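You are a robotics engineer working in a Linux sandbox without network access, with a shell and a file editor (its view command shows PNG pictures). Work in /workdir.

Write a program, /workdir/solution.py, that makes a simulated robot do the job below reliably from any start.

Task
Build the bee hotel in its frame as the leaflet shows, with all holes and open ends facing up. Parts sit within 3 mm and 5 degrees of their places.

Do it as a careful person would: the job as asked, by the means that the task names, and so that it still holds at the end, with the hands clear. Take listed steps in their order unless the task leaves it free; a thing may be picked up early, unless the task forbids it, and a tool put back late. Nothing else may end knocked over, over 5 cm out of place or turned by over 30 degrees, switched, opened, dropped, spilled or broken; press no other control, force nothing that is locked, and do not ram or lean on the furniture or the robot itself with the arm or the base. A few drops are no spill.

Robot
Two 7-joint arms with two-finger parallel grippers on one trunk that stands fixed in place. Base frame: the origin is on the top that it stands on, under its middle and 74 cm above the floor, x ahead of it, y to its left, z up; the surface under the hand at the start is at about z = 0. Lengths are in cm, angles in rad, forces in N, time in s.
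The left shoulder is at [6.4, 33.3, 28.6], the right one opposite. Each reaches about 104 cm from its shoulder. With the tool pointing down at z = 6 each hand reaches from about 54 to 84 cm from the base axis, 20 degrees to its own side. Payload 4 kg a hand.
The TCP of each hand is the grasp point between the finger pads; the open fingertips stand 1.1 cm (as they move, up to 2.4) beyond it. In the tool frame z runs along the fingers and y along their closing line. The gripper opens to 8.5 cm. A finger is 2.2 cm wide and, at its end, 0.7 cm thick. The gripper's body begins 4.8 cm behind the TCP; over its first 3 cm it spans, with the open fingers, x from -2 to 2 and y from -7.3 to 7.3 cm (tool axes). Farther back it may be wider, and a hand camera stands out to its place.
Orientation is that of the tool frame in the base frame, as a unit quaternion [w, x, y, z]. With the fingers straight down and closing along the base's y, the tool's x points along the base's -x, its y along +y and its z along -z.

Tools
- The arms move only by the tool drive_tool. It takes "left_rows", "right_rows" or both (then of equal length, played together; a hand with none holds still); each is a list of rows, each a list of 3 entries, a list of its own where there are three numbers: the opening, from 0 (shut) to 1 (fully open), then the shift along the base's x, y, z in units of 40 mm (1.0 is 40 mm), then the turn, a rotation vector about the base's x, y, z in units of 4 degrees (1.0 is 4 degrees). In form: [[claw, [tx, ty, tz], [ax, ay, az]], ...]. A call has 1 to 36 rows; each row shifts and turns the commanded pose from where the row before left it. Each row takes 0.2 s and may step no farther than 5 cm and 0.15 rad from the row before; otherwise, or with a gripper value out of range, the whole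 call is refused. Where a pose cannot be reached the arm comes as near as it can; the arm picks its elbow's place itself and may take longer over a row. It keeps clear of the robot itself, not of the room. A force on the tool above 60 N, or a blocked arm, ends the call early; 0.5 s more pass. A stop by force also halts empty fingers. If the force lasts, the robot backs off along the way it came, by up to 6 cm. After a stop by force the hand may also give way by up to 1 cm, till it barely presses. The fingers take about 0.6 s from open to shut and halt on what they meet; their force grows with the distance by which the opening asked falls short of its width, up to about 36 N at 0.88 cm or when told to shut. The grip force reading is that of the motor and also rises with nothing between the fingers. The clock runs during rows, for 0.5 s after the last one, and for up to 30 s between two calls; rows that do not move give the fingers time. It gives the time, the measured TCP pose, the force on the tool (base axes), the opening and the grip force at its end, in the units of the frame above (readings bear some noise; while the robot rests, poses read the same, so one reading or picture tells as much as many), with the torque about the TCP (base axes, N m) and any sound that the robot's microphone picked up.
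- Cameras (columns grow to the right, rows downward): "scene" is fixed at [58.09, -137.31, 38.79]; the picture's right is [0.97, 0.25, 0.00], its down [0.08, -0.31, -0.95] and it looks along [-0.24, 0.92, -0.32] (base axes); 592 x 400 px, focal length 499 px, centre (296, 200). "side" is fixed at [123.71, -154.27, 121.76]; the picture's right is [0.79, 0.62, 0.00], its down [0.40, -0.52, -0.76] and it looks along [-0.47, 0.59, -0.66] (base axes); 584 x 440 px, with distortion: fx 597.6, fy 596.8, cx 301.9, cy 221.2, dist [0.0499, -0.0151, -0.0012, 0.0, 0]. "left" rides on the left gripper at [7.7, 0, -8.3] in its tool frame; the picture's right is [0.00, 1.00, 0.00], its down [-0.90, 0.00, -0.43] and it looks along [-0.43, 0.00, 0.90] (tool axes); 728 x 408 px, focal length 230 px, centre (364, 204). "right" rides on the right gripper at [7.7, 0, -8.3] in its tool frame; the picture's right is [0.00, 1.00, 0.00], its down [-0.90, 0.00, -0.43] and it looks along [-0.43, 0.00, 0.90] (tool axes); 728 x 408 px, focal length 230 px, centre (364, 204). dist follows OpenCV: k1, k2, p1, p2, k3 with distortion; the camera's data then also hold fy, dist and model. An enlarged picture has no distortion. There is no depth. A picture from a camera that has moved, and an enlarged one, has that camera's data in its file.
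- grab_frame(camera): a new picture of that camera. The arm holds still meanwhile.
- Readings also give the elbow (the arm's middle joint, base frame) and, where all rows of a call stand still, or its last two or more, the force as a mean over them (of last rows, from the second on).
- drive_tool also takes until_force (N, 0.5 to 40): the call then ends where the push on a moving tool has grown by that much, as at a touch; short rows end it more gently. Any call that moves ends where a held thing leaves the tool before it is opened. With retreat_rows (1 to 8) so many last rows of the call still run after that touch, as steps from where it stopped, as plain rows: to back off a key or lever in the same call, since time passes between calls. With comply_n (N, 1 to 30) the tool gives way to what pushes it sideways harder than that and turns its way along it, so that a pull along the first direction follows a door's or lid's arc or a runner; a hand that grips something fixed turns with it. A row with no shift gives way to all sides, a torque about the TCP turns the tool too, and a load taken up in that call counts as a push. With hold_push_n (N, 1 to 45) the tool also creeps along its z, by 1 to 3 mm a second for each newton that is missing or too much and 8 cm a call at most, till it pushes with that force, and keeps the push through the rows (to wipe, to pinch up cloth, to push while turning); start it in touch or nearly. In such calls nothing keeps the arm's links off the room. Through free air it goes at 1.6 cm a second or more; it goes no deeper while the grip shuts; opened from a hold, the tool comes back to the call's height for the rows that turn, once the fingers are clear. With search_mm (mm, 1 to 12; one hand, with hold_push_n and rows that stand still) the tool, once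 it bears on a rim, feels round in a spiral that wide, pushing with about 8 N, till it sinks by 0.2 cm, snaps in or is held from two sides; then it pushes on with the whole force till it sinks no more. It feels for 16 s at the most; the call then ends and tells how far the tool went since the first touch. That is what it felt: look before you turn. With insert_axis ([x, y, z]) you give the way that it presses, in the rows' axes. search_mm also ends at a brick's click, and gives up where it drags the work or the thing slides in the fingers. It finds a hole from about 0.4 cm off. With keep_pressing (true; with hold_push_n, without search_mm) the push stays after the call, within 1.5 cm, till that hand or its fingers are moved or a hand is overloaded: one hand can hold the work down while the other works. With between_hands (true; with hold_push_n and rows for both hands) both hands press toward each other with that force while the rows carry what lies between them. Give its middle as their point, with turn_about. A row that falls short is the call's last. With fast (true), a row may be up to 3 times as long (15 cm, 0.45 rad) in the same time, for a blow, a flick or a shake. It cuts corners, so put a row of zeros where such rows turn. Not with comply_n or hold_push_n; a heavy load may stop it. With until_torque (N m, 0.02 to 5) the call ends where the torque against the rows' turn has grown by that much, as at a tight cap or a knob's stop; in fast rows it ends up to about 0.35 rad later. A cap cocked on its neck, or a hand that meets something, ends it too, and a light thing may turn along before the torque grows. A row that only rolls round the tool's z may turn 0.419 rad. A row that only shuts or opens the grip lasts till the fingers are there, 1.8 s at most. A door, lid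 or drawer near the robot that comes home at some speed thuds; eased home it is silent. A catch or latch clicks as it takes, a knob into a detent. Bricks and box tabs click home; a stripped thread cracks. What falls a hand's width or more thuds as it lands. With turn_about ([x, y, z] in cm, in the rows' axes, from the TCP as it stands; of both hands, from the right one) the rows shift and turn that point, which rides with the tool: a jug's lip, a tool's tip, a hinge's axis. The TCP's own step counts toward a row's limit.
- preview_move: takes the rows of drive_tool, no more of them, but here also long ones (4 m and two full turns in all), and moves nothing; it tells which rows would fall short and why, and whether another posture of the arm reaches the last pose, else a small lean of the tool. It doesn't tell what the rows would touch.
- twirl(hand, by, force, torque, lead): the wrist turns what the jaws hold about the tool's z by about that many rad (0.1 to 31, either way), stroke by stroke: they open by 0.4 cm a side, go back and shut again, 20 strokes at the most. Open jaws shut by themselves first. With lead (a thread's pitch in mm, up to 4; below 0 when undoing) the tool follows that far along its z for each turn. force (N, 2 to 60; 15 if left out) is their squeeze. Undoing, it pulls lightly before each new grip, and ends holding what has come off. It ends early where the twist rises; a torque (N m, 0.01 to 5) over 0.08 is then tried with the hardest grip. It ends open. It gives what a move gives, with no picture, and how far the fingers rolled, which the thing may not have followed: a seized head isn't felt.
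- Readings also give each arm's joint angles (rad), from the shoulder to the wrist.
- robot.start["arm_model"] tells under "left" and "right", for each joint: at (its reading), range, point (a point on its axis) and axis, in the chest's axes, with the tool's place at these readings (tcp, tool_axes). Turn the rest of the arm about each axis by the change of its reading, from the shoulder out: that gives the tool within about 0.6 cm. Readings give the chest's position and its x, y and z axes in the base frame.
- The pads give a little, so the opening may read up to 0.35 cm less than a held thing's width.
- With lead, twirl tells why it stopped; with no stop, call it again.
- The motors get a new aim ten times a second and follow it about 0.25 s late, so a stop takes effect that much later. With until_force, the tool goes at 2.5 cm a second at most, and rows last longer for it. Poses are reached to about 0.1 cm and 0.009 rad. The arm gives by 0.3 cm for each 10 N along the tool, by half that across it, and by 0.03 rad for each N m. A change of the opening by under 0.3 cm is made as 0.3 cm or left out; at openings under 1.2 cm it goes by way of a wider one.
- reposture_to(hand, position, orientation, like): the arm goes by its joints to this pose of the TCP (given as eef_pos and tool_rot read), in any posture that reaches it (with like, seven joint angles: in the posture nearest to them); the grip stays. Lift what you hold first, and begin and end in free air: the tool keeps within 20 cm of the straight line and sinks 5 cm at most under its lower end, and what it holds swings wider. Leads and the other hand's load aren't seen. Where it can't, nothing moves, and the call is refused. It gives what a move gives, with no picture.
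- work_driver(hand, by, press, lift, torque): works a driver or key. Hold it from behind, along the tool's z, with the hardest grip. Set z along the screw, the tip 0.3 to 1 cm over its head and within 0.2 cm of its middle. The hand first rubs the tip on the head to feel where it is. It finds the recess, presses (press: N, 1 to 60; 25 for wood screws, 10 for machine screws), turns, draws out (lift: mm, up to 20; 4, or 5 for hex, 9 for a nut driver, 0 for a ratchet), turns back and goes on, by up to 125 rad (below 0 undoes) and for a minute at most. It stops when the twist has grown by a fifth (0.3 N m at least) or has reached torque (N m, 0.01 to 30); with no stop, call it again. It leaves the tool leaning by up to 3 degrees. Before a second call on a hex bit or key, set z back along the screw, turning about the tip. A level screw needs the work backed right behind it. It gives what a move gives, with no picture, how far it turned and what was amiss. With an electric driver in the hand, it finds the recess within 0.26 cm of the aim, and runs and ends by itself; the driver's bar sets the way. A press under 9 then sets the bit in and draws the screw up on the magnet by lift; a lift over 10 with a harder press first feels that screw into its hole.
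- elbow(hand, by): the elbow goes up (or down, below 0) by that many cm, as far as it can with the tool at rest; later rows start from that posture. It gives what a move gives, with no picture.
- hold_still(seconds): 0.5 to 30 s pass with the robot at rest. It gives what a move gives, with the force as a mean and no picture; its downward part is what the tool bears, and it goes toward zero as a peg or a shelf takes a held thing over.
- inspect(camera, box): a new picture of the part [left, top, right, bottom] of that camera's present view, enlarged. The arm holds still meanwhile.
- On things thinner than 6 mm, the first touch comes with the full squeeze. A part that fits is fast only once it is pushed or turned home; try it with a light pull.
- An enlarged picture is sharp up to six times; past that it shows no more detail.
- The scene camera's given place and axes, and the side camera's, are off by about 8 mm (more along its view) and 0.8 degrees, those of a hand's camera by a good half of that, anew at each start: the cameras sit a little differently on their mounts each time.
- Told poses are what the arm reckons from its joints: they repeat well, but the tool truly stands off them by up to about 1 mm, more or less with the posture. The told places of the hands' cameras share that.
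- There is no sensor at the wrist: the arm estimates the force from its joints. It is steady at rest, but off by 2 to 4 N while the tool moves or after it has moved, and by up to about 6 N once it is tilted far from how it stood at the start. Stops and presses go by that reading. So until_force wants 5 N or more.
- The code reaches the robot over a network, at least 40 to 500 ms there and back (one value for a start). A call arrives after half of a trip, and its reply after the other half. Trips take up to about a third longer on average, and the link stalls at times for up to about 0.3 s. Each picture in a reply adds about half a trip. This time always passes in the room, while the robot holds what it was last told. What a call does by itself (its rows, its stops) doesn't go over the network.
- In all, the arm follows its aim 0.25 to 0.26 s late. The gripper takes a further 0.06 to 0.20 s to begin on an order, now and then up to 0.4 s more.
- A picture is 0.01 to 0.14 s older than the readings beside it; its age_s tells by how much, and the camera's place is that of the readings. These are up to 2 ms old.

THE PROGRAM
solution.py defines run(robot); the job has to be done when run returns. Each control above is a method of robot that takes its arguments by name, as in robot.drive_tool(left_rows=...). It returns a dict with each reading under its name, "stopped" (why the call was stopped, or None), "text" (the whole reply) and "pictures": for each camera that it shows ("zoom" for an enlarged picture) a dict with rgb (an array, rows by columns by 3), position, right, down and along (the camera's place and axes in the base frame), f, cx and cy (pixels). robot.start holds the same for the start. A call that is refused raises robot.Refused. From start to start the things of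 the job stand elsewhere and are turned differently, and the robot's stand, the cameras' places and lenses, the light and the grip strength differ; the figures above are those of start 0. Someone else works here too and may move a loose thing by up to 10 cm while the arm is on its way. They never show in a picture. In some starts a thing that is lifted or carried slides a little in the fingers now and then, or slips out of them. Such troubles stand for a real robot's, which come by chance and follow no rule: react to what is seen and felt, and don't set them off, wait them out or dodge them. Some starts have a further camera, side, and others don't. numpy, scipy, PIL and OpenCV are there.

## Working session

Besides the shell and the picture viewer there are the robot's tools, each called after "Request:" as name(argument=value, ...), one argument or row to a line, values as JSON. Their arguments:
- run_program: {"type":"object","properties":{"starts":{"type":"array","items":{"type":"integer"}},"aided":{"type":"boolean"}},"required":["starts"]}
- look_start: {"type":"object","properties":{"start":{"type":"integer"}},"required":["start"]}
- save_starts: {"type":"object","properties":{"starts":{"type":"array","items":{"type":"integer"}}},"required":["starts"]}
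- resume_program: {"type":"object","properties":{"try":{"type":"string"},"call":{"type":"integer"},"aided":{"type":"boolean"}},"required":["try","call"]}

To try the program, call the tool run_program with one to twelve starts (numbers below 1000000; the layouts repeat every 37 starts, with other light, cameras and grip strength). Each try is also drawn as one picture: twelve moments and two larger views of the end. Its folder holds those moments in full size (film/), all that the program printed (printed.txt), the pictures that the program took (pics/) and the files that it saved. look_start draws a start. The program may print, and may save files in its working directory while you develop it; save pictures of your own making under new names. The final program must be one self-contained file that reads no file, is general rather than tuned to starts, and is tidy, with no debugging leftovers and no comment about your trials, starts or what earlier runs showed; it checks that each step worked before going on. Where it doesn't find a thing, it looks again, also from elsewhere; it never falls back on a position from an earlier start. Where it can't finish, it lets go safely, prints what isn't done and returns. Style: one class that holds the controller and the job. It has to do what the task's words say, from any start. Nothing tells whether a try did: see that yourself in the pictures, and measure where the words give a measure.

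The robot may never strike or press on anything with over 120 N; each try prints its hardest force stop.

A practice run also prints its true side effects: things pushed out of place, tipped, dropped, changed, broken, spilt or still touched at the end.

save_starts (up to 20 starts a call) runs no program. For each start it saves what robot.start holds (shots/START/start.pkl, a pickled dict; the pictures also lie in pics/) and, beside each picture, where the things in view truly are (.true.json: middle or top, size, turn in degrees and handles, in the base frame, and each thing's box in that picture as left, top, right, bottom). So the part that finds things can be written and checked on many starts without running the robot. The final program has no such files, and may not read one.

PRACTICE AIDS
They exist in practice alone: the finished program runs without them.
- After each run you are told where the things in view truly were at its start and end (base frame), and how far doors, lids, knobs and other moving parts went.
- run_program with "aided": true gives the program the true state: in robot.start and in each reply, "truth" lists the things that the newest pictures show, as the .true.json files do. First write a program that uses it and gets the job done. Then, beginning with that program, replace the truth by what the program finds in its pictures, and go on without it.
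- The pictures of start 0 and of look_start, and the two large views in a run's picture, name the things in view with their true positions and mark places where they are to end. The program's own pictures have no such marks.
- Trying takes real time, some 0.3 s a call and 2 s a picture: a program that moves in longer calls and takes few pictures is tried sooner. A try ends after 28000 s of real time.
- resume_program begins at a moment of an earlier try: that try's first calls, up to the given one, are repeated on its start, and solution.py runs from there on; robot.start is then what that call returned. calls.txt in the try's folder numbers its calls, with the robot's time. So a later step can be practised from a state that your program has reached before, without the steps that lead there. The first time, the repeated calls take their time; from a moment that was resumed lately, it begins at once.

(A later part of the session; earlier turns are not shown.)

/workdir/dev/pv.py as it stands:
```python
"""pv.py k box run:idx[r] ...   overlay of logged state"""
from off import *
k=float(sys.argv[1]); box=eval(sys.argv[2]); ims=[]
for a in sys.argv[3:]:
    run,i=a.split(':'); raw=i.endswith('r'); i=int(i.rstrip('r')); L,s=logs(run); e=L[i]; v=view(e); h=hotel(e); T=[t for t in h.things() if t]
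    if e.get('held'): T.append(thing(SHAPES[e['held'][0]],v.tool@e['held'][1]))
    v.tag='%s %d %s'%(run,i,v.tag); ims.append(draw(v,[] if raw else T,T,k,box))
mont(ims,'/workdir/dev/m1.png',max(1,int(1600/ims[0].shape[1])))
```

Request:
run_program(
  starts=[1,3,4,5,6,7,8,9],
)

```text
start 1: the program ran to its end; ended at 950 s after 493 calls; force stops 0; side effects: none; picture: runs/016_start1/film.png
truly, at the start (base frame, cm): grooved shelf board middle [41.5, -79.0, 3.6], turned 90.0 degrees; plain shelf board middle [36.5, -79.0, 3.6], turned 90.0 degrees; divider board middle [46.5, -83.7, 3.6], turned 90.0 degrees; drilled block middle [22.4, -41.8, 3.7], turned -54.0 degrees; roof board middle [31.5, -79.0, 5.0], turned 90.0 degrees; divider board middle [46.5, -74.3, 3.6], turned 90.0 degrees; drilled block middle [42.9, -17.5, 3.7], turned -143.0 degrees; roof board middle [26.5, -79.0, 5.0], turned 90.0 degrees; lacewing block middle [18.8, -24.5, 3.7], turned -101.0 degrees; cane plate middle [56.0, -72.7, 1.7], turned 91.0 degrees; thick bamboo cane middle [13.9, -42.9, 4.5], turned -22.0 degrees; thin bamboo cane middle [29.0, -29.5, 4.5], turned 90.0 degrees; thin bamboo cane middle [35.0, -23.7, 4.5], turned 90.0 degrees; thick bamboo cane middle [60.6, -15.6, 4.5], turned 109.0 degrees; thick bamboo cane middle [52.9, -19.4, 4.5], turned -109.0 degrees; thin bamboo cane middle [29.0, -17.9, 4.5], turned 90.0 degrees
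truly, at the end (base frame, cm): grooved shelf board middle [46.3, -48.9, 4.2], turned 90.0 degrees; plain shelf board middle [37.7, -48.9, 4.2], turned 90.0 degrees; divider board middle [49.2, -51.8, 4.2], turned 179.0 degrees; drilled block middle [49.3, -43.0, 4.9], turned -90.0 degrees; roof board middle [33.0, -42.4, 5.6], turned -125.0 degrees; divider board middle [49.2, -46.0, 4.2], turned -180.0 degrees; drilled block middle [49.2, -54.7, 4.9], turned 90.0 degrees; roof board middle [32.8, -55.2, 5.6], turned 125.0 degrees; lacewing block middle [49.2, -48.9, 4.9], turned 90.0 degrees; cane plate middle [42.1, -48.8, 7.3], turned 90.0 degrees; thick bamboo cane middle [43.9, -55.2, 5.7], turned -2.0 degrees; thin bamboo cane middle [44.1, -42.5, 5.7], turned 29.0 degrees; thin bamboo cane middle [40.3, -46.1, 5.7], turned -15.0 degrees; thick bamboo cane middle [44.0, -46.1, 5.7], turned 5.0 degrees; thick bamboo cane middle [40.1, -51.7, 5.7], turned 145.0 degrees; thin bamboo cane middle [44.0, -51.7, 5.7], turned -30.0 degrees
19 [ 53.095 -48.958  -0.   ] 0.0536010225464556

start 3: the program ran to its end; ended at 688 s after 429 calls; force stops 0; side effects: wj bees thin cane3 on the floor; picture: runs/016_start3/film.png
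truly, at the start (base frame, cm): grooved shelf board middle [41.5, -79.0, 3.6], turned 90.0 degrees; plain shelf board middle [36.5, -79.0, 3.6], turned 90.0 degrees; divider board middle [46.5, -83.7, 3.6], turned 90.0 degrees; drilled block middle [15.4, -36.4, 3.7], turned -127.0 degrees; roof board middle [31.5, -79.0, 5.0], turned 90.0 degrees; divider board middle [46.5, -74.3, 3.6], turned 90.0 degrees; drilled block middle [23.1, -16.5, 3.7], turned 95.0 degrees; roof board middle [26.5, -79.0, 5.0], turned 90.0 degrees; lacewing block middle [44.1, -0.9, 3.7], turned 153.0 degrees; cane plate middle [55.7, -84.7, 1.7], turned -97.0 degrees; thick bamboo cane middle [20.0, -59.3, 4.5], turned -57.0 degrees; thin bamboo cane middle [29.0, -29.5, 4.5], turned 90.0 degrees; thin bamboo cane middle [35.0, -23.7, 4.5], turned 90.0 degrees; thick bamboo cane middle [42.4, -19.1, 4.5], turned 113.0 degrees; thick bamboo cane middle [48.9, -31.2, 4.5], turned 149.0 degrees; thin bamboo cane middle [29.0, -17.9, 4.5], turned 90.0 degrees
truly, at the end (base frame, cm): grooved shelf board middle [46.4, -48.9, 4.2], turned 90.0 degrees; plain shelf board middle [37.8, -49.0, 4.2], turned 90.0 degrees; divider board middle [49.4, -51.9, 4.2], turned -180.0 degrees; drilled block middle [49.3, -43.1, 4.9], turned -90.0 degrees; roof board middle [31.5, -79.0, 5.0], turned 90.0 degrees; divider board middle [49.4, -46.0, 4.2], turned -180.0 degrees; drilled block middle [49.4, -54.8, 4.9], turned 90.0 degrees; roof board middle [26.5, -79.0, 5.0], turned 90.0 degrees; lacewing block middle [49.3, -48.9, 4.9], turned 90.0 degrees; cane plate middle [42.2, -49.0, 7.3], turned -90.0 degrees; thick bamboo cane middle [40.3, -51.8, 5.7], turned -87.0 degrees; thin bamboo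 cane middle [29.0, -29.5, 4.5], turned 90.0 degrees; thin bamboo cane middle [40.4, -46.2, 5.7], turned -15.0 degrees; thick bamboo cane middle [40.4, -42.7, 5.7], turned 98.0 degrees; thick bamboo cane middle [44.0, -46.2, 5.7], turned 56.0 degrees; thin bamboo cane middle [111.9, -35.6, -73.1], turned -120.0 degrees
19 [ 53.093 -49.027   0.   ] -0.014858034494298877
the thin cane slipped out of the fingers [ 41.2 -37.2  20.5] 616.0 stopped in row 14 
step 14 a thin cane was not found

start 4: the program ran to its end; ended at 792 s after 529 calls; force stops 0; side effects: none; picture: runs/016_start4/film.png
truly, at the start (base frame, cm): grooved shelf board middle [41.5, -79.0, 3.6], turned 90.0 degrees; plain shelf board middle [36.5, -79.0, 3.6], turned 90.0 degrees; divider board middle [46.5, -83.7, 3.6], turned 90.0 degrees; drilled block middle [42.8, -23.6, 3.7], turned -2.0 degrees; roof board middle [31.5, -79.0, 5.0], turned 90.0 degrees; divider board middle [46.5, -74.3, 3.6], turned 90.0 degrees; drilled block middle [41.4, -15.5, 3.7], turned -138.0 degrees; roof board middle [26.5, -79.0, 5.0], turned 90.0 degrees; lacewing block middle [20.2, -12.5, 3.7], turned 171.0 degrees; cane plate middle [56.6, -74.2, 1.7], turned 91.0 degrees; thick bamboo cane middle [52.7, -21.8, 4.5], turned 62.0 degrees; thin bamboo cane middle [29.0, -29.5, 4.5], turned 90.0 degrees; thin bamboo cane middle [35.0, -23.7, 4.5], turned 90.0 degrees; thick bamboo cane middle [13.8, -33.1, 4.5], turned -112.0 degrees; thick bamboo cane middle [54.6, -33.4, 4.5], turned 99.0 degrees; thin bamboo cane middle [29.0, -17.9, 4.5], turned 90.0 degrees
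truly, at the end (base frame, cm): grooved shelf board middle [46.4, -48.9, 4.2], turned 90.0 degrees; plain shelf board middle [37.8, -48.9, 4.2], turned 90.0 degrees; divider board middle [49.3, -51.8, 4.2], turned -180.0 degrees; drilled block middle [49.3, -43.0, 4.9], turned -90.0 degrees; roof board middle [32.9, -42.5, 5.6], turned -125.0 degrees; divider board middle [49.3, -45.9, 4.2], turned -180.0 degrees; drilled block middle [49.4, -54.7, 4.9], turned 90.0 degrees; roof board middle [33.0, -55.4, 5.6], turned 125.0 degrees; lacewing block middle [49.4, -48.8, 4.9], turned 90.0 degrees; cane plate middle [42.2, -48.9, 7.3], turned 90.0 degrees; thick bamboo cane middle [44.0, -46.0, 5.7], turned -42.0 degrees; thin bamboo cane middle [44.0, -42.6, 5.7], turned 33.0 degrees; thin bamboo cane middle [40.3, -46.1, 5.7], turned -15.0 degrees; thick bamboo cane middle [44.0, -55.1, 5.7], turned -142.0 degrees; thick bamboo cane middle [40.2, -51.7, 5.7], turned 9.0 degrees; thin bamboo cane middle [44.0, -51.7, 5.7], turned -30.0 degrees
19 [ 53.064 -48.979  -0.   ] 0.06904208021747771

start 5: the program ran to its end; ended at 913 s after 518 calls; force stops 0; side effects: none; picture: runs/016_start5/film.png
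truly, at the start (base frame, cm): grooved shelf board middle [41.5, -79.0, 3.6], turned 90.0 degrees; plain shelf board middle [36.5, -79.0, 3.6], turned 90.0 degrees; divider board middle [46.5, -83.7, 3.6], turned 90.0 degrees; drilled block middle [45.9, -23.7, 3.7], turned -127.0 degrees; roof board middle [31.5, -79.0, 5.0], turned 90.0 degrees; divider board middle [46.5, -74.3, 3.6], turned 90.0 degrees; drilled block middle [24.0, -3.4, 3.7], turned -126.0 degrees; roof board middle [26.5, -79.0, 5.0], turned 90.0 degrees; lacewing block middle [41.4, -14.4, 3.7], turned -46.0 degrees; cane plate middle [57.4, -79.2, 1.7], turned -92.0 degrees; thick bamboo cane middle [57.4, -38.7, 4.5], turned -79.0 degrees; thin bamboo cane middle [29.0, -29.5, 4.5], turned 90.0 degrees; thin bamboo cane middle [35.0, -23.7, 4.5], turned 90.0 degrees; thick bamboo cane middle [38.6, -3.2, 4.5], turned 143.0 degrees; thick bamboo cane middle [23.6, -38.2, 4.5], turned 82.0 degrees; thin bamboo cane middle [29.0, -17.9, 4.5], turned 90.0 degrees
truly, at the end (base frame, cm): grooved shelf board middle [46.4, -49.0, 4.2], turned 90.0 degrees; plain shelf board middle [37.8, -49.0, 4.2], turned 90.0 degrees; divider board middle [49.4, -52.0, 4.2], turned 180.0 degrees; drilled block middle [49.4, -54.9, 4.9], turned -180.0 degrees; roof board middle [33.0, -42.6, 5.6], turned -125.0 degrees; divider board middle [49.3, -46.0, 4.2], turned 180.0 degrees; drilled block middle [49.4, -43.1, 4.9], turned 90.0 degrees; roof board middle [33.0, -55.4, 5.6], turned 125.0 degrees; lacewing block middle [49.4, -49.0, 4.9], turned -90.0 degrees; cane plate middle [42.1, -49.0, 7.3], turned -91.0 degrees; thick bamboo cane middle [44.0, -46.2, 5.7], turned -169.0 degrees; thin bamboo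 cane middle [44.0, -42.8, 5.7], turned 30.0 degrees; thin bamboo cane middle [40.4, -46.3, 5.7], turned -15.0 degrees; thick bamboo cane middle [40.3, -51.8, 5.7], turned 8.0 degrees; thick bamboo cane middle [44.0, -55.3, 5.7], turned 100.0 degrees; thin bamboo cane middle [44.0, -51.8, 5.7], turned 14.0 degrees
19 [ 53.024 -48.999  -0.   ] -0.005113071820520246
the grooved shelf slipped out of the fingers [ 41.6 -79.   10.4] 75.1 stopped in row 4 (
the plain shelf slipped out of the fingers [ 36.5 -78.8  10.8] 173.3 stopped in row 4 (

start 6: the program ran to its end; ended at 983 s after 558 calls; force stops 0; side effects: none; picture: runs/016_start6/film.png
truly, at the start (base frame, cm): grooved shelf board middle [36.5, -84.0, 3.6], turned 90.0 degrees; plain shelf board middle [31.5, -84.0, 3.6], turned 90.0 degrees; divider board middle [41.5, -88.7, 3.6], turned 90.0 degrees; drilled block middle [17.6, -33.2, 3.7], turned 79.0 degrees; roof board middle [26.5, -84.0, 5.0], turned 90.0 degrees; divider board middle [41.5, -79.3, 3.6], turned 90.0 degrees; drilled block middle [34.6, -6.6, 3.7], turned -67.0 degrees; roof board middle [21.5, -84.0, 5.0], turned 90.0 degrees; lacewing block middle [11.6, -21.1, 3.7], turned -120.0 degrees; cane plate middle [51.5, -77.6, 1.7], turned 99.0 degrees; thick bamboo cane middle [15.4, -42.4, 4.5], turned -160.0 degrees; thin bamboo cane middle [24.0, -34.5, 4.5], turned 90.0 degrees; thin bamboo cane middle [30.0, -28.7, 4.5], turned 90.0 degrees; thick bamboo cane middle [34.0, -34.0, 4.5], turned -135.0 degrees; thick bamboo cane middle [40.0, -25.8, 4.5], turned -64.0 degrees; thin bamboo cane middle [24.0, -22.9, 4.5], turned 90.0 degrees
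truly, at the end (base frame, cm): grooved shelf board middle [41.4, -53.9, 4.2], turned 90.0 degrees; plain shelf board middle [32.8, -54.0, 4.2], turned 90.0 degrees; divider board middle [44.3, -56.8, 4.2], turned -180.0 degrees; drilled block middle [44.3, -48.0, 4.9], turned 90.0 degrees; roof board middle [28.0, -47.4, 5.6], turned -125.0 degrees; divider board middle [44.3, -51.0, 4.2], turned -180.0 degrees; drilled block middle [44.4, -59.7, 4.9], turned -90.0 degrees; roof board middle [27.9, -60.3, 5.6], turned 125.0 degrees; lacewing block middle [44.4, -53.9, 4.9], turned 90.0 degrees; cane plate middle [37.2, -53.9, 7.3], turned 90.0 degrees; thick bamboo cane middle [39.1, -60.1, 5.7], turned -115.0 degrees; thin bamboo cane middle [39.1, -47.7, 5.7], turned 1.0 degrees; thin bamboo cane middle [39.1, -56.7, 5.7], turned -15.0 degrees; thick bamboo cane middle [35.3, -56.6, 5.7], turned 135.0 degrees; thick bamboo cane middle [35.3, -47.5, 5.7], turned -79.0 degrees; thin bamboo cane middle [35.3, -60.1, 5.7], turned -30.0 degrees
19 [ 48.053 -53.975  -0.   ] 0.04890642576276876

start 7: the program ran to its end; ended at 759 s after 433 calls; force stops 0; side effects: none; picture: runs/016_start7/film.png
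truly, at the start (base frame, cm): grooved shelf board middle [41.5, -79.0, 3.6], turned 90.0 degrees; plain shelf board middle [36.5, -79.0, 3.6], turned 90.0 degrees; divider board middle [46.5, -83.7, 3.6], turned 90.0 degrees; drilled block middle [58.1, -39.4, 3.7], turned 52.0 degrees; roof board middle [31.5, -79.0, 5.0], turned 90.0 degrees; divider board middle [46.5, -74.3, 3.6], turned 90.0 degrees; drilled block middle [19.5, -24.1, 3.7], turned -31.0 degrees; roof board middle [26.5, -79.0, 5.0], turned 90.0 degrees; lacewing block middle [41.2, -20.6, 3.7], turned -102.0 degrees; cane plate middle [55.6, -82.6, 1.7], turned 96.0 degrees; thick bamboo cane middle [35.0, -7.9, 4.5], turned -16.0 degrees; thin bamboo cane middle [29.0, -29.5, 4.5], turned 90.0 degrees; thin bamboo cane middle [35.0, -23.7, 4.5], turned 90.0 degrees; thick bamboo cane middle [43.9, -9.2, 4.5], turned 57.0 degrees; thick bamboo cane middle [12.5, -28.6, 4.5], turned -166.0 degrees; thin bamboo cane middle [29.0, -17.9, 4.5], turned 90.0 degrees
truly, at the end (base frame, cm): grooved shelf board middle [46.4, -49.0, 4.2], turned 90.0 degrees; plain shelf board middle [37.8, -49.0, 4.2], turned 90.0 degrees; divider board middle [49.3, -52.0, 4.2], turned 180.0 degrees; drilled block middle [49.3, -54.9, 4.9], turned -90.0 degrees; roof board middle [31.5, -79.0, 5.0], turned 90.0 degrees; divider board middle [49.3, -46.1, 4.2], turned -180.0 degrees; drilled block middle [49.3, -43.3, 4.9], turned -90.0 degrees; roof board middle [26.5, -79.0, 5.0], turned 90.0 degrees; lacewing block middle [49.3, -49.1, 4.9], turned 90.0 degrees; cane plate middle [42.1, -49.1, 7.3], turned 90.0 degrees; thick bamboo cane middle [35.4, -27.9, 3.7], turned -59.0 degrees; thin bamboo cane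 middle [29.0, -29.5, 4.5], turned 90.0 degrees; thin bamboo cane middle [35.0, -23.7, 4.5], turned 90.0 degrees; thick bamboo cane middle [40.2, -51.9, 5.7], turned -62.0 degrees; thick bamboo cane middle [12.5, -28.6, 4.5], turned -166.0 degrees; thin bamboo cane middle [29.0, -17.9, 4.5], turned 90.0 degrees
19 [ 53.082 -49.007  -0.   ] 0.06367471051870599
the cane plate slipped out of the fingers [ 53.2 -70.1  15.6] 379.1 stopped in row 8 (
the cane plate slipped out of the fingers [ 51.8 -66.6  15.4] 416.4 stopped in row 7 (
the thick cane slipped out of the fingers [ 42.2 -27.4  20.8] 673.2 stopped in row 11 
step 10 a thick cane was not found

start 8: the program ran to its end; ended at 288 s after 202 calls; force stops 0; side effects: none; picture: runs/016_start8/film.png
truly, at the start (base frame, cm): grooved shelf board middle [41.5, -79.0, 3.6], turned 90.0 degrees; plain shelf board middle [36.5, -79.0, 3.6], turned 90.0 degrees; divider board middle [46.5, -83.7, 3.6], turned 90.0 degrees; drilled block middle [57.6, -37.9, 3.7], turned -77.0 degrees; roof board middle [31.5, -79.0, 5.0], turned 90.0 degrees; divider board middle [46.5, -74.3, 3.6], turned 90.0 degrees; drilled block middle [42.7, -2.7, 3.7], turned 152.0 degrees; roof board middle [26.5, -79.0, 5.0], turned 90.0 degrees; lacewing block middle [16.9, -21.7, 3.7], turned 96.0 degrees; cane plate middle [54.9, -74.7, 1.7], turned -109.0 degrees; thick bamboo cane middle [38.9, -26.5, 4.5], turned 177.0 degrees; thin bamboo cane middle [29.0, -29.5, 4.5], turned 90.0 degrees; thin bamboo cane middle [35.0, -23.7, 4.5], turned 90.0 degrees; thick bamboo cane middle [10.2, -39.9, 4.5], turned 9.0 degrees; thick bamboo cane middle [23.1, -24.7, 4.5], turned 119.0 degrees; thin bamboo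 cane middle [29.0, -17.9, 4.5], turned 90.0 degrees
truly, at the end (base frame, cm): grooved shelf board middle [46.4, -48.8, 4.2], turned 90.0 degrees; plain shelf board middle [37.8, -49.0, 4.2], turned 90.0 degrees; divider board middle [49.4, -67.9, 0.8], turned 137.0 degrees; drilled block middle [57.6, -37.9, 3.7], turned -77.0 degrees; roof board middle [31.5, -79.0, 5.0], turned 90.0 degrees; divider board middle [46.5, -74.3, 3.6], turned 90.0 degrees; drilled block middle [42.7, -2.7, 3.7], turned 152.0 degrees; roof board middle [26.5, -79.0, 5.0], turned 90.0 degrees; lacewing block middle [16.9, -21.7, 3.7], turned 96.0 degrees; cane plate middle [54.9, -74.7, 1.7], turned -109.0 degrees; thick bamboo cane middle [38.9, -26.5, 4.5], turned 177.0 degrees; thin bamboo cane middle [29.0, -29.5, 4.5], turned 90.0 degrees; thin bamboo cane middle [35.0, -23.7, 4.5], turned 90.0 degrees; thick bamboo cane middle [10.2, -39.9, 4.5], turned 9.0 degrees; thick bamboo cane middle [23.1, -24.7, 4.5], turned 119.0 degrees; thin bamboo cane middle [29.0, -17.9, 4.5], turned 90.0 degrees
18 [ 53.102 -48.938   0.   ] 0.0841243262648485
the divider slipped out of the fingers [ 50.8 -61.7  17.7] 210.2 stopped in row 12 
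step 2 a divider was not found

start 9: the program ran to its end; ended at 981 s after 526 calls; force stops 0; side effects: none; picture: runs/016_start9/film.png
truly, at the start (base frame, cm): grooved shelf board middle [31.5, -79.0, 3.6], turned 90.0 degrees; plain shelf board middle [26.5, -79.0, 3.6], turned 90.0 degrees; divider board middle [36.5, -83.7, 3.6], turned 90.0 degrees; drilled block middle [42.4, -13.7, 3.7], turned 28.0 degrees; roof board middle [21.5, -79.0, 5.0], turned 90.0 degrees; divider board middle [36.5, -74.3, 3.6], turned 90.0 degrees; drilled block middle [47.9, -38.2, 3.7], turned 114.0 degrees; roof board middle [16.5, -79.0, 5.0], turned 90.0 degrees; lacewing block middle [35.3, -30.5, 3.7], turned 0.0 degrees; cane plate middle [45.6, -82.5, 1.7], turned 80.0 degrees; thick bamboo cane middle [13.6, -26.5, 4.5], turned -70.0 degrees; thin bamboo cane middle [19.0, -29.5, 4.5], turned 90.0 degrees; thin bamboo cane middle [25.0, -23.7, 4.5], turned 90.0 degrees; thick bamboo cane middle [30.8, -20.1, 4.5], turned -66.0 degrees; thick bamboo cane middle [34.7, -4.9, 4.5], turned 13.0 degrees; thin bamboo cane middle [19.0, -17.9, 4.5], turned 90.0 degrees
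truly, at the end (base frame, cm): grooved shelf board middle [36.3, -49.1, 4.2], turned 90.0 degrees; plain shelf board middle [27.7, -49.0, 4.2], turned 90.0 degrees; divider board middle [39.3, -52.0, 4.2], turned 180.0 degrees; drilled block middle [39.3, -43.2, 4.9], turned 90.0 degrees; roof board middle [22.9, -42.6, 5.6], turned -125.0 degrees; divider board middle [39.3, -46.1, 4.2], turned 180.0 degrees; drilled block middle [39.2, -55.0, 4.9], turned 90.0 degrees; roof board middle [22.9, -55.3, 5.6], turned 125.0 degrees; lacewing block middle [39.3, -49.0, 4.9], turned -90.0 degrees; cane plate middle [32.1, -49.1, 7.3], turned 90.0 degrees; thick bamboo cane middle [34.0, -55.4, 5.7], turned -130.0 degrees; thin bamboo cane middle [34.1, -42.7, 5.7], turned 120.0 degrees; thin bamboo cane middle [34.0, -52.0, 5.7], turned -31.0 degrees; thick bamboo cane middle [33.9, -46.3, 5.7], turned 172.0 degrees; thick bamboo cane middle [30.2, -51.8, 5.7], turned -124.0 degrees; thin bamboo cane middle [30.3, -55.5, 5.7], turned -45.0 degrees
19 [ 43.054 -49.096   0.   ] -0.09614538777871912
```

```bash
cd /workdir; python3 dev/rep.py 016 | cut -c1-125 | head -100
```

```text
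##### 1
2  in hand [ 0.05 -0.05 0.47 0.28 0.04 0.37] (0.97,68) (0.93,80) SLID #34
4  in hand [ 0.1 -0.1 0.4 0.28 0.08 0.24] (0.95,189) (0.93,206) SLID #54
17  in hand [-0.08 -0.05 -0.03 0.31 0.21 0.07] (0.76,123) (0.92,147) SLID #173
##### 3
5  in hand [ 0.27 0. 0.28 -0.23 0.32 0.09] (0.96,190) (0.88,136) SLID #71
14  lost in path of 22 from [ 28.97 -17.87 15.3 ] to [ 40.23 -55.29 20.58] #148
14 LOST ne [ 41.21 -37.15  20.52] #148
14  search near thin cane 1 #152
14  search thin cane 37.00 1 #160
14  search thin cane 44.00 1 #168
14  search thin cane 30.00 1 #176
14 FAILED RuntimeError('a thin cane was not found') #176
##### 4
0  in hand [ 0.36 0.06 -0.16 -0.74 4.21 -0.17] (0.95,95) (0.95,193) SLID #20
0  entry 0.83 [-0.01 -0.04 -0.07 0.21 0.16 0.03] #22
0  entry 0.65 [ 0.07 -0.01 -0.25 -0.37 -0.59 0.33] #26
5  seen [-0.11 -0.02 2.14] (0.17,197) #78
7  seen [-0.02 -0.01 -0.06] (0.73,256) #100
18  in hand [ 0.08 -0.05 0.47 0.11 0.04 -0.19] (0.89,115) (0.94,147) #201
##### 5
0  lost in path of 4 from [ 41.55 -78.96 7.72] to [ 41.55 -78.96 10.34] #14
0 LOST one [ 41.59 -78.96  10.35] #14
0  search near grooved shelf 0 #18
0  in hand [ 0.33 0.06 -0.07 -0.94 3.79 0.14] (0.89,90) (0.95,189) SLID #26
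0  entry 0.85 [ 0.02 -0. -0.05 0.12 -0.03 -0.04] #28
1  lost in path of 4 from [ 36.51 -78.91 8.12] to [ 36.51 -78.91 10.74] #37
1 LOST one [ 36.48 -78.85  10.79] #37
1  search near plain shelf 0 #41
4  in hand [ 0.04 -0.06 0.38 0.14 0.32 0.25] (0.94,189) (0.92,166) #74
16  in hand [-0.11 0.01 0. -0.04 0.46 0.02] (0.81,121) (0.93,78) SLID #182
##### 6
0  in hand [-0.31 0.07 -0.07 -0.4 -3.52 -0.31] (0.93,121) (0.88,163) #20
0  in hand [-0.59 0.07 -0.14 -0.39 -7.28 -0.29] (0.92,121) (0.89,165) #24
0  in hand [ -0.8 0.08 -0.22 -0.52 -10.56 -0.29] (0.89,125) (0.90,168) #28
0  in hand [ -1.12 0.07 -0.36 -0.47 -14.85 -0.19] (0.91,125) (0.96,165) #32
0  in hand [ -1.36 0.07 -0.48 -0.49 -18.34 -0.21] (0.89,123) (0.89,168) #36
0  entry 0.80 [-0.05 -0.11 -0.1 -0.02 -0.04 0.18] #38
3  in hand [ 0.02 0.06 -0.14 0.05 -0.06 0.22] (0.73,69) (1.00,64) #71
4  check [ 0.03 0.05 0.04 -0.01 -0.11 -0.21] (0.69,154) #83
5  check [ 0.03 0.02 0.06 -0. 0.24 0.09] (0.70,152) #94
7  entry 0.57 [-0.05 -0.04 -0.33 0.67 0.01 -0.07] #109
15  in hand [-0.07 0.09 -0.03 -0.36 -0.26 0.05] (0.67,70) (0.98,54) #183
##### 7
3  entry 0.76 [-0.06 -0. -0.14 0.09 -0.23 -0.26] #45
7  lost in path of 18 from [ 55.6 -82.62 10.07] to [ 41.93 -49.02 15.35] #85
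7 LOST one [ 53.16 -70.11  15.6 ] #85
7  search near cane plate 0 #89
7  lost in path of 15 from [ 54.03 -74.98 10. ] to [ 41.96 -49.02 15.36] #91
7 LOST one [ 51.81 -66.6   15.4 ] #91
7  search near cane plate 0 #95
7  in hand [-0.01 0.03 -0.08 -2.69 0.04 0.07] (0.97,223) (0.88,255) #103
7  in hand [-0.01 -0.01 0.04 -0.47 -0.03 0.1 ] (0.69,247) (0.93,315) #105
7  in hand [-0.03 0.05 -0.12 -2.94 -0.23 0.05] (0.96,210) (0.93,246) #107
7  in hand [-0.03 -0.01 0.01 -0.48 -0.24 0.12] (0.73,246) (0.94,316) #109
7  entry 0.88 [ 0.14 -0.08 -0.02 -0.24 -0.08 0.3 ] #109
7  in hand [-0.04 0.07 -0.14 -3.07 0.15 0.33] (0.86,222) (0.79,237) #115
7  in hand [ 0.04 -0.04 -0.14 -0.87 -0.32 0.53] (0.50,243) (0.70,315) #117
7  in hand [-0.04 0.1 -0.3 -3.42 -0.62 0.3 ] (0.90,194) #119
7  in hand [-0. -0.04 -0.22 -1.06 -0.34 0.27] (0.70,243) (0.62,313) #121
10  lost in path of 18 from [34.93 -7.93 15.32] to [ 40.22 -42.71 20.68] #144
10 LOST ne [ 42.25 -27.45  20.75] #144
10  search near thick cane 1 #148
10  search thick cane 37.00 1 #156
10  search thick cane 44.00 1 #164
10  search thick cane 30.00 1 #172
10 FAILED RuntimeError('a thick cane was not found') #172
##### 8
0  entry 0.81 [-0.09 -0.04 -0.09 0. 0.17 -0.08] #18
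0  entry 0.84 [ 0.05 0. -0.06 0.36 -0.04 -0.15] #26
0  in hand [-0.22 0.05 -0.14 -0.75 -3.75 0.08] (0.95,81) (0.97,201) #32
2  lost in path of 17 from [ 46.62 -83.63 12.8 ] to [ 49.45 -51.81 17.71] #48
2 LOST one [ 50.77 -61.71  17.74] #48
2  search near divider 1 #52
2  search divider 37.00 1 #60
2  search divider 44.00 1 #68
2  search divider 30.00 1 #76
2 FAILED RuntimeError('a divider was not found') #76
##### 9
0  entry 0.77 [-0. -0.01 -0.12 -0.05 -0.2 0.15] #18
0  entry 0.74 [ 0. -0.08 -0.16 -0.25 -0.22 0.14] #22
0  entry 0.80 [ 0.03 -0.05 -0.1 0.04 0.02 0.14] #26
0  entry 0.62 [-0.06 -0.03 -0.28 0.05 0.63 -0.2 ] #30
10  in hand [ 0.05 0.01 0.05 -0.27 0.66 0. ] (0.99,66) (0.90,31) SLID #130
```

```bash
cd /workdir; for s in 9 6; do sed -n '/== step 0/,/== step 1/p' runs/016_start$s/notes.txt | grep "entry\|entered\|seated\|check\|frame" | sed 's/  */ /g' | cut -c1-80 | awk '!/frame/ || NR%4==1' | head -24; done; for s in 1 3 4 5 7 8; do sed -n '/== step 0/,/== step 2/p' runs/016_start$s/notes.txt | grep "check" | sed 's/  */ /g'; done; cd dev; python3 pv.py 2.6 "(290,40,440,400)" 016_start9:18 016_start9:18r 016_start6:23 016_start6:23r
```

```text
 frame [ 43.05 -49.09 0.03] -0.12 (0.88,902) #15
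 entry 0.77 [-0. -0.01 -0.12 -0.05 -0.2 0.15] #18
 entered [ 0.02 -0.03 -0.15 -0.04 -0.29 0.15] #20
 entry 0.74 [ 0. -0.08 -0.16 -0.25 -0.22 0.14] #22
 entered [ 0.04 -0.09 -0.14 -0.23 -0.29 0.16] #24
 entry 0.80 [ 0.03 -0.05 -0.1 0.04 0.02 0.14] #26
 entered [ 0.05 -0.01 -0.12 0.05 -0.38 0.14] #28
 entry 0.62 [-0.06 -0.03 -0.28 0.05 0.63 -0.2 ] #30
 entered [-0.08 -0.04 -0.28 -0.02 1.15 -0.23] #32
 entry 0.00 [ 0.01 0.06 -0.89 -0.24 -0.08 -0.08] #34
 entered [ 0.03 0.06 -0.92 -0.27 -0.34 -0.06] #36
 seated 0.00 [ 0.02 0.07 -0.03 0.05 -0.34 -0.07] #36
 check [-0.18 -0.02 0.06 -0.04 0.05 -0.15] (0.99,210) #37
 frame [ 48.01 -53.95 0.01] -0.02 (0.87,902) #15
 entry 0.00 [-0.16 -0.04 -0.71 -0.09 -0.72 -0.13] #18
 entered [ 0.06 -0.02 -0.68 -0.01 -3.95 -0.02] #20
 entry 0.00 [-0.16 -0.01 -0.69 -0.03 -0.28 -0.09] #22
 entered [ 0.08 -0.02 -0.67 -0.14 -3.73 -0.09] #24
 entry 0.00 [ 0.01 -0.03 -0.66 -0.14 -0.51 -0.08] #26
 entered [ 0.21 -0.01 -0.62 0.02 -3.58 -0.09] #28
 entry 0.00 [-0.19 -0. -0.75 0.26 -0.29 -0.18] #30
 entered [ 0.11 -0.02 -0.73 0.17 -4.36 -0.23] #32
 entry 0.00 [-0.04 -0.01 -0.71 -0.43 -0.69 -0.26] #34
 entered [ 0.22 -0.02 -0.69 -0.39 -4.05 -0.26] #36
 entry 0.80 [-0.05 -0.11 -0.1 -0.02 -0.04 0.18] #38
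 entered [-0.04 -0.11 -0.1 0.09 -0.32 0.13] #40
 entry 0.00 [ 0.16 -0.02 -0.94 0.04 -0.15 -0.17] #42
 entered [ 0.16 -0.01 -0.94 -0.02 -0.19 -0.17] #44
 seated 0.00 [ 0.09 -0.03 0.04 0.04 -0.26 -0.26] #44
 check [ 0.06 0.02 -0. -0.12 0.09 0.27] (0.77,222) #45
 check [ 0.01 -0.08 -0.03 -0.87 -0.01 0.1 ] (0.95,210) #21
 check [-0.04 -0.04 0. 0.08 -0.12 -0.04] (0.78,189) #30
 check [-0.02 -0.05 0. -0.19 0. 0.18] (0.99,210) #21
 check [-0.04 -0.05 0.01 -0.27 0.02 -0.03] (1.00,189) #30
 check [ 0.03 -0.05 -0.02 0.06 0.13 0.04] (0.96,129) #37
 check [-0.01 -0.04 0.03 0.03 -0.08 -0.13] (0.97,106) #46
 check [ 0.06 -0.06 0. 0.09 0.1 -0.05] (0.94,127) #35
 check [-0.04 -0.04 0.04 0.02 -0.12 0.14] (1.00,106) #50
 check [ 0. -0.01 -0.02 0.03 0.08 0.01] (0.97,131) #21
 check [-0.03 -0.03 0.01 0.02 -0.07 0.08] (0.99,106) #30
 check [ 0.04 0.02 -0. 0.43 0.12 0.26] (0.98,214) #37
 check [ 0.03 -0.03 0. 0.02 0.12 0.15] (1.00,106) #46
```

View /workdir/dev/m1.png

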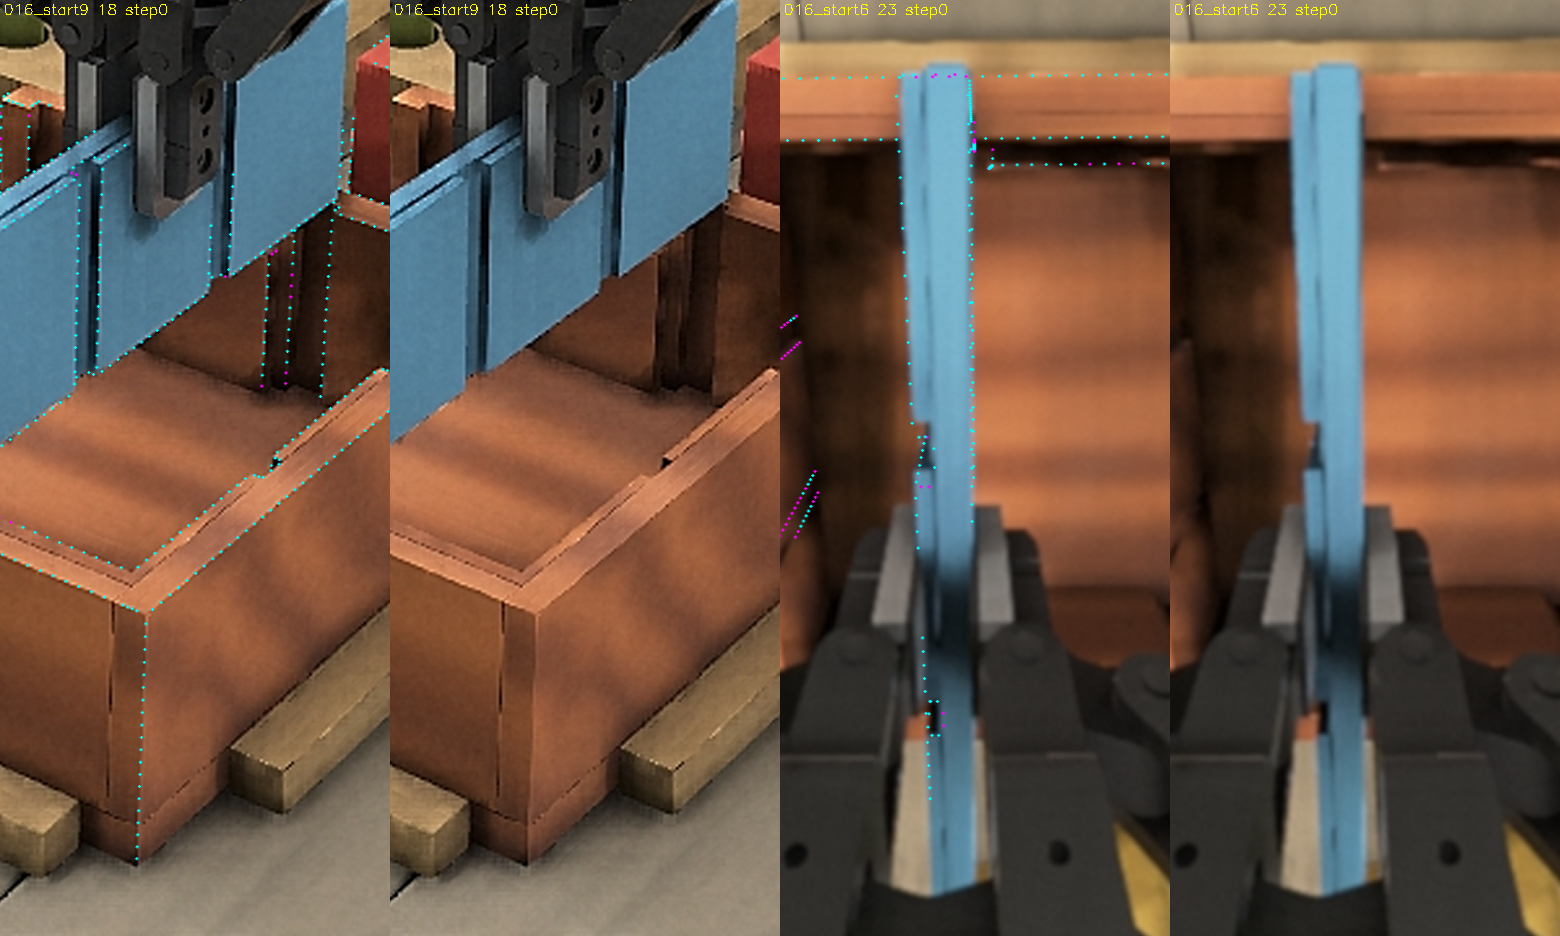

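```bash
cd /workdir/dev; python3 pv.py 1.08 "(0,0,728,408)" 016_start7:146r 016_start7:148r 016_start8:49r 016_start8:51r 015_start7:110r 015_start7:117r
```

```text
(no output)
```

View /workdir/dev/m1.png

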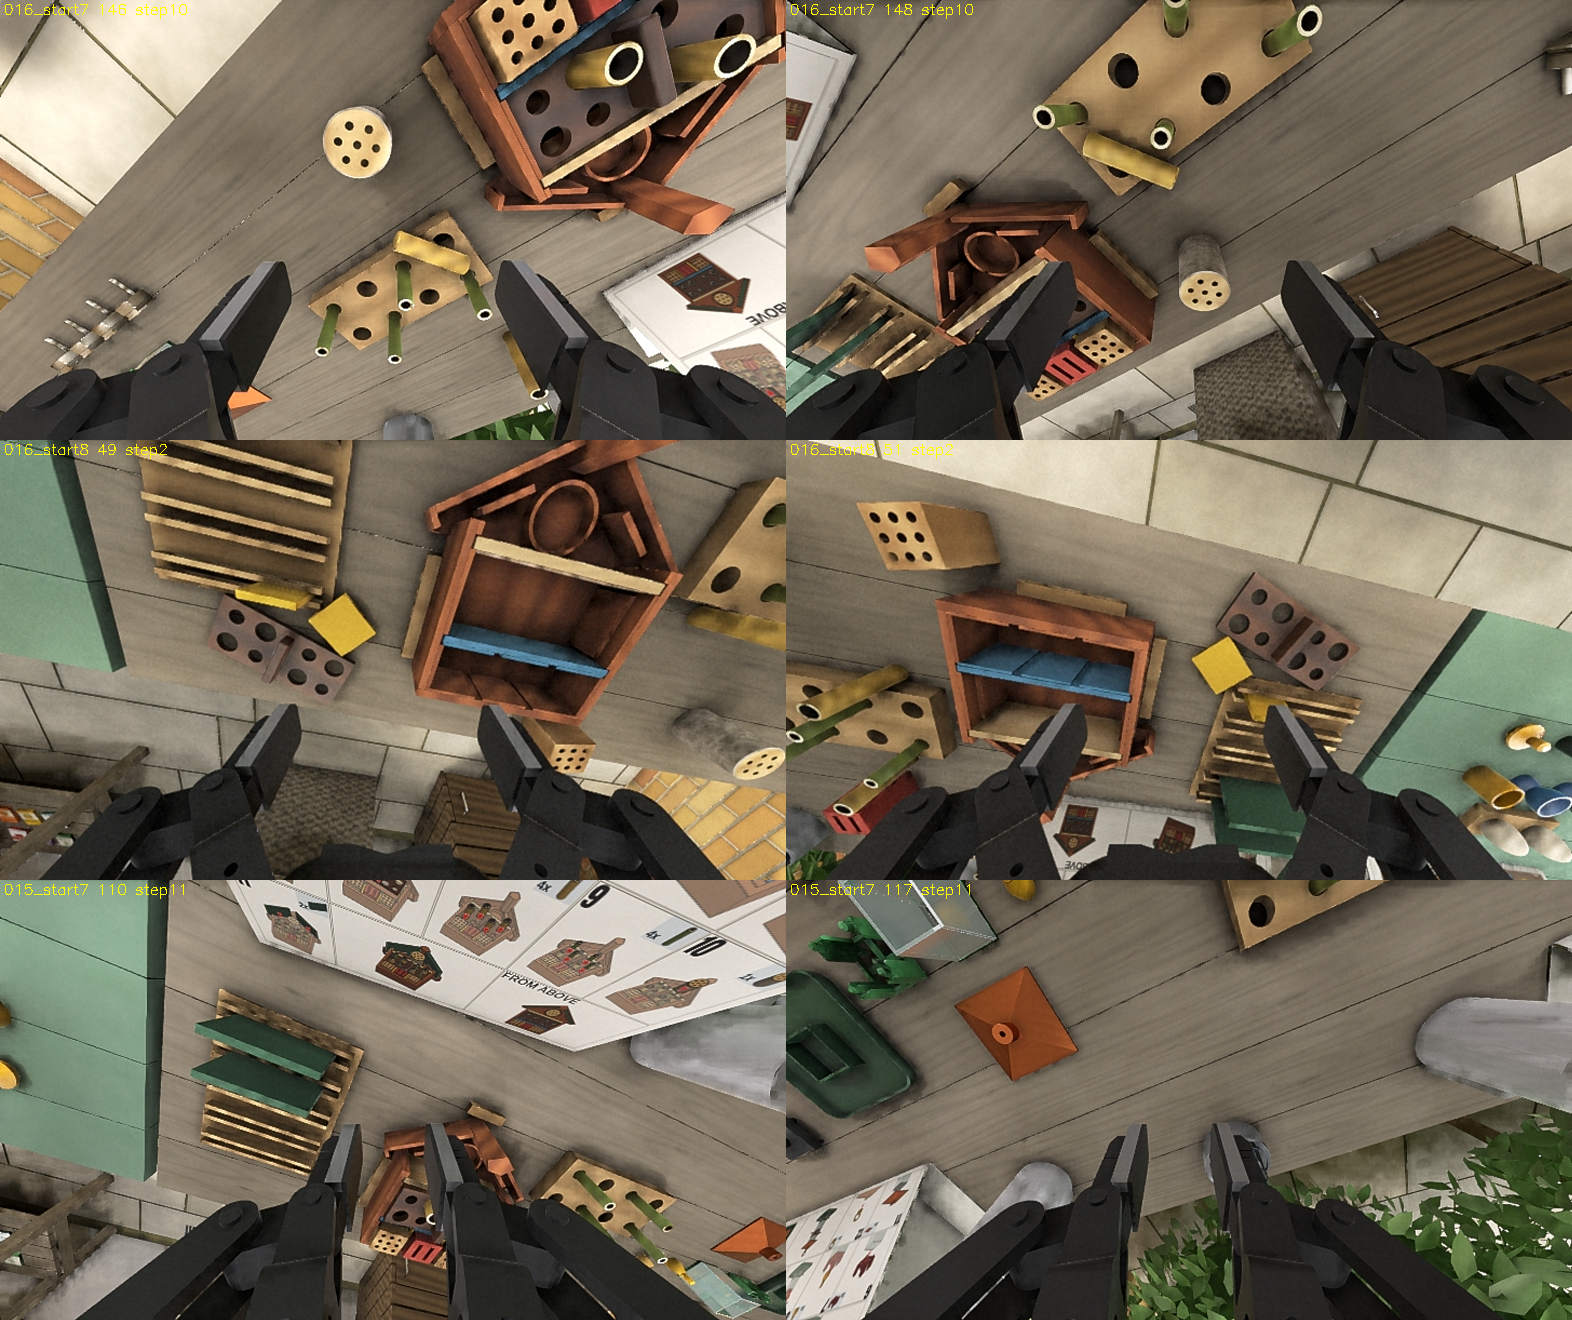

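```bash
cd /workdir; grep -h "gauge" runs/016_start*/notes.txt | sed 's/  */ /g' | cut -c1-62 | paste - - ; sed -n '/== step 5/,/== step 6/p' runs/016_start4/notes.txt | head -8 | cut -c1-100; sed -n '/== step 4/,/== step 6/p' runs/016_start5/notes.txt | grep "pick\|gauge\|gap"; cat src/d_robot.py | sed -n '/def travel/,/def lower/p'
```

```text
 gauge [48.31 48.7 ] [ 42.96 -17.45 0.16] 126.70 #50	 gauge [48.74 48.4 ] [ 22.37 -41.81 0.09] 126.19 #61
 gauge [48.3 48.67] [ 23.09 -16.57 0.16] 5.00 #50	 gauge [48.78 48.4 ] [ 15.41 -36.4 0.1 ] 52.74 #61
 gauge [48.26 48.67] [ 41.33 -15.5 0.14] 131.67 #66	 gauge [48.78 48.4 ] [ 42.79 -23.58 0.1 ] 177.66 #77
 gauge [48.79 48.41] [ 50.26 -26.88 0.09] 0.21 #80	 gauge [48.83 48.48] [23.98 -3.5 0.12] 53.60 #70
 gauge [48.3 48.73] [34.61 -6.53 0.17] 22.95 #74	 gauge [48.38 48.71] [ 17.57 -33.2 0.16] 169.48 #85
 gauge [48.8 48.39] [ 58.16 -39.38 0.1 ] 51.96 #54	 gauge [48.27 48.66] [ 19.49 -24.19 0.15] 59.47 #65
 gauge [48.29 48.66] [ 47.97 -38.27 0.13] 24.40 #66	 gauge [48.3 48.68] [ 42.5 -13.66 0.15] 117.94 #77
== step 5 t 268.80 #75
pick drilled block 6.42 90 0 [ 42.8  -23.56   0.  ] #75
  seen [-0.   -0.02  0.25] (0.99,142) #76
  gauge [48.78 48.4 ] [ 42.79 -23.58   0.1 ] 177.66 #77
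pick drilled block 6.37 270 0 [ 42.79 -23.58   0.  ] #77
  seen [-0.11 -0.02  2.14] (0.17,197) #78
pick drilled block 6.46 270 0 [ 50.28 -26.94   0.  ] #78
  seen [-0.01  0.06  0.02] (1.00,142) #79
pick drilled block 6.44 180 0 [23.92 -3.35  0.  ] #68
  gauge [48.83 48.48] [23.98 -3.5   0.12] 53.60 #70
pick drilled block 6.45 180 0 [ 45.95 -23.66   0.  ] #70
    gap 4.85 #72
pick drilled block 6.50 90 0 [23.98 -3.5   0.  ] #79
    gap 4.85 #81
    def travel(self, goal, **options):
        """Up, across and down to the goal, over the tops of all parts."""
        above = [leaned_into_reach(self.raised(leaned_into_reach(self.raised(t, TRAVEL_HEIGHT)), TRAVEL_HEIGHT))
                 for t in (self.aim, goal)]
        outside = [leaned_into_reach(from_polar(np.r_[22.0, to_polar(t)[1:4], 0, 0])) if to_polar(t)[0] < 22 else t
                   for t in above]
        apart = np.abs(to_polar(above[0]) - to_polar(above[1]))[[1, 3]].max() > 15
        self.move(above[0], *outside * int(apart), above[1], goal, **options)
        shift, turn = difference(self.aim, self.measured())
        self.aim = nudged(self.aim, 0.5 * shift, 0.5 * turn)

    def lower(self, distance, stride, force):
```

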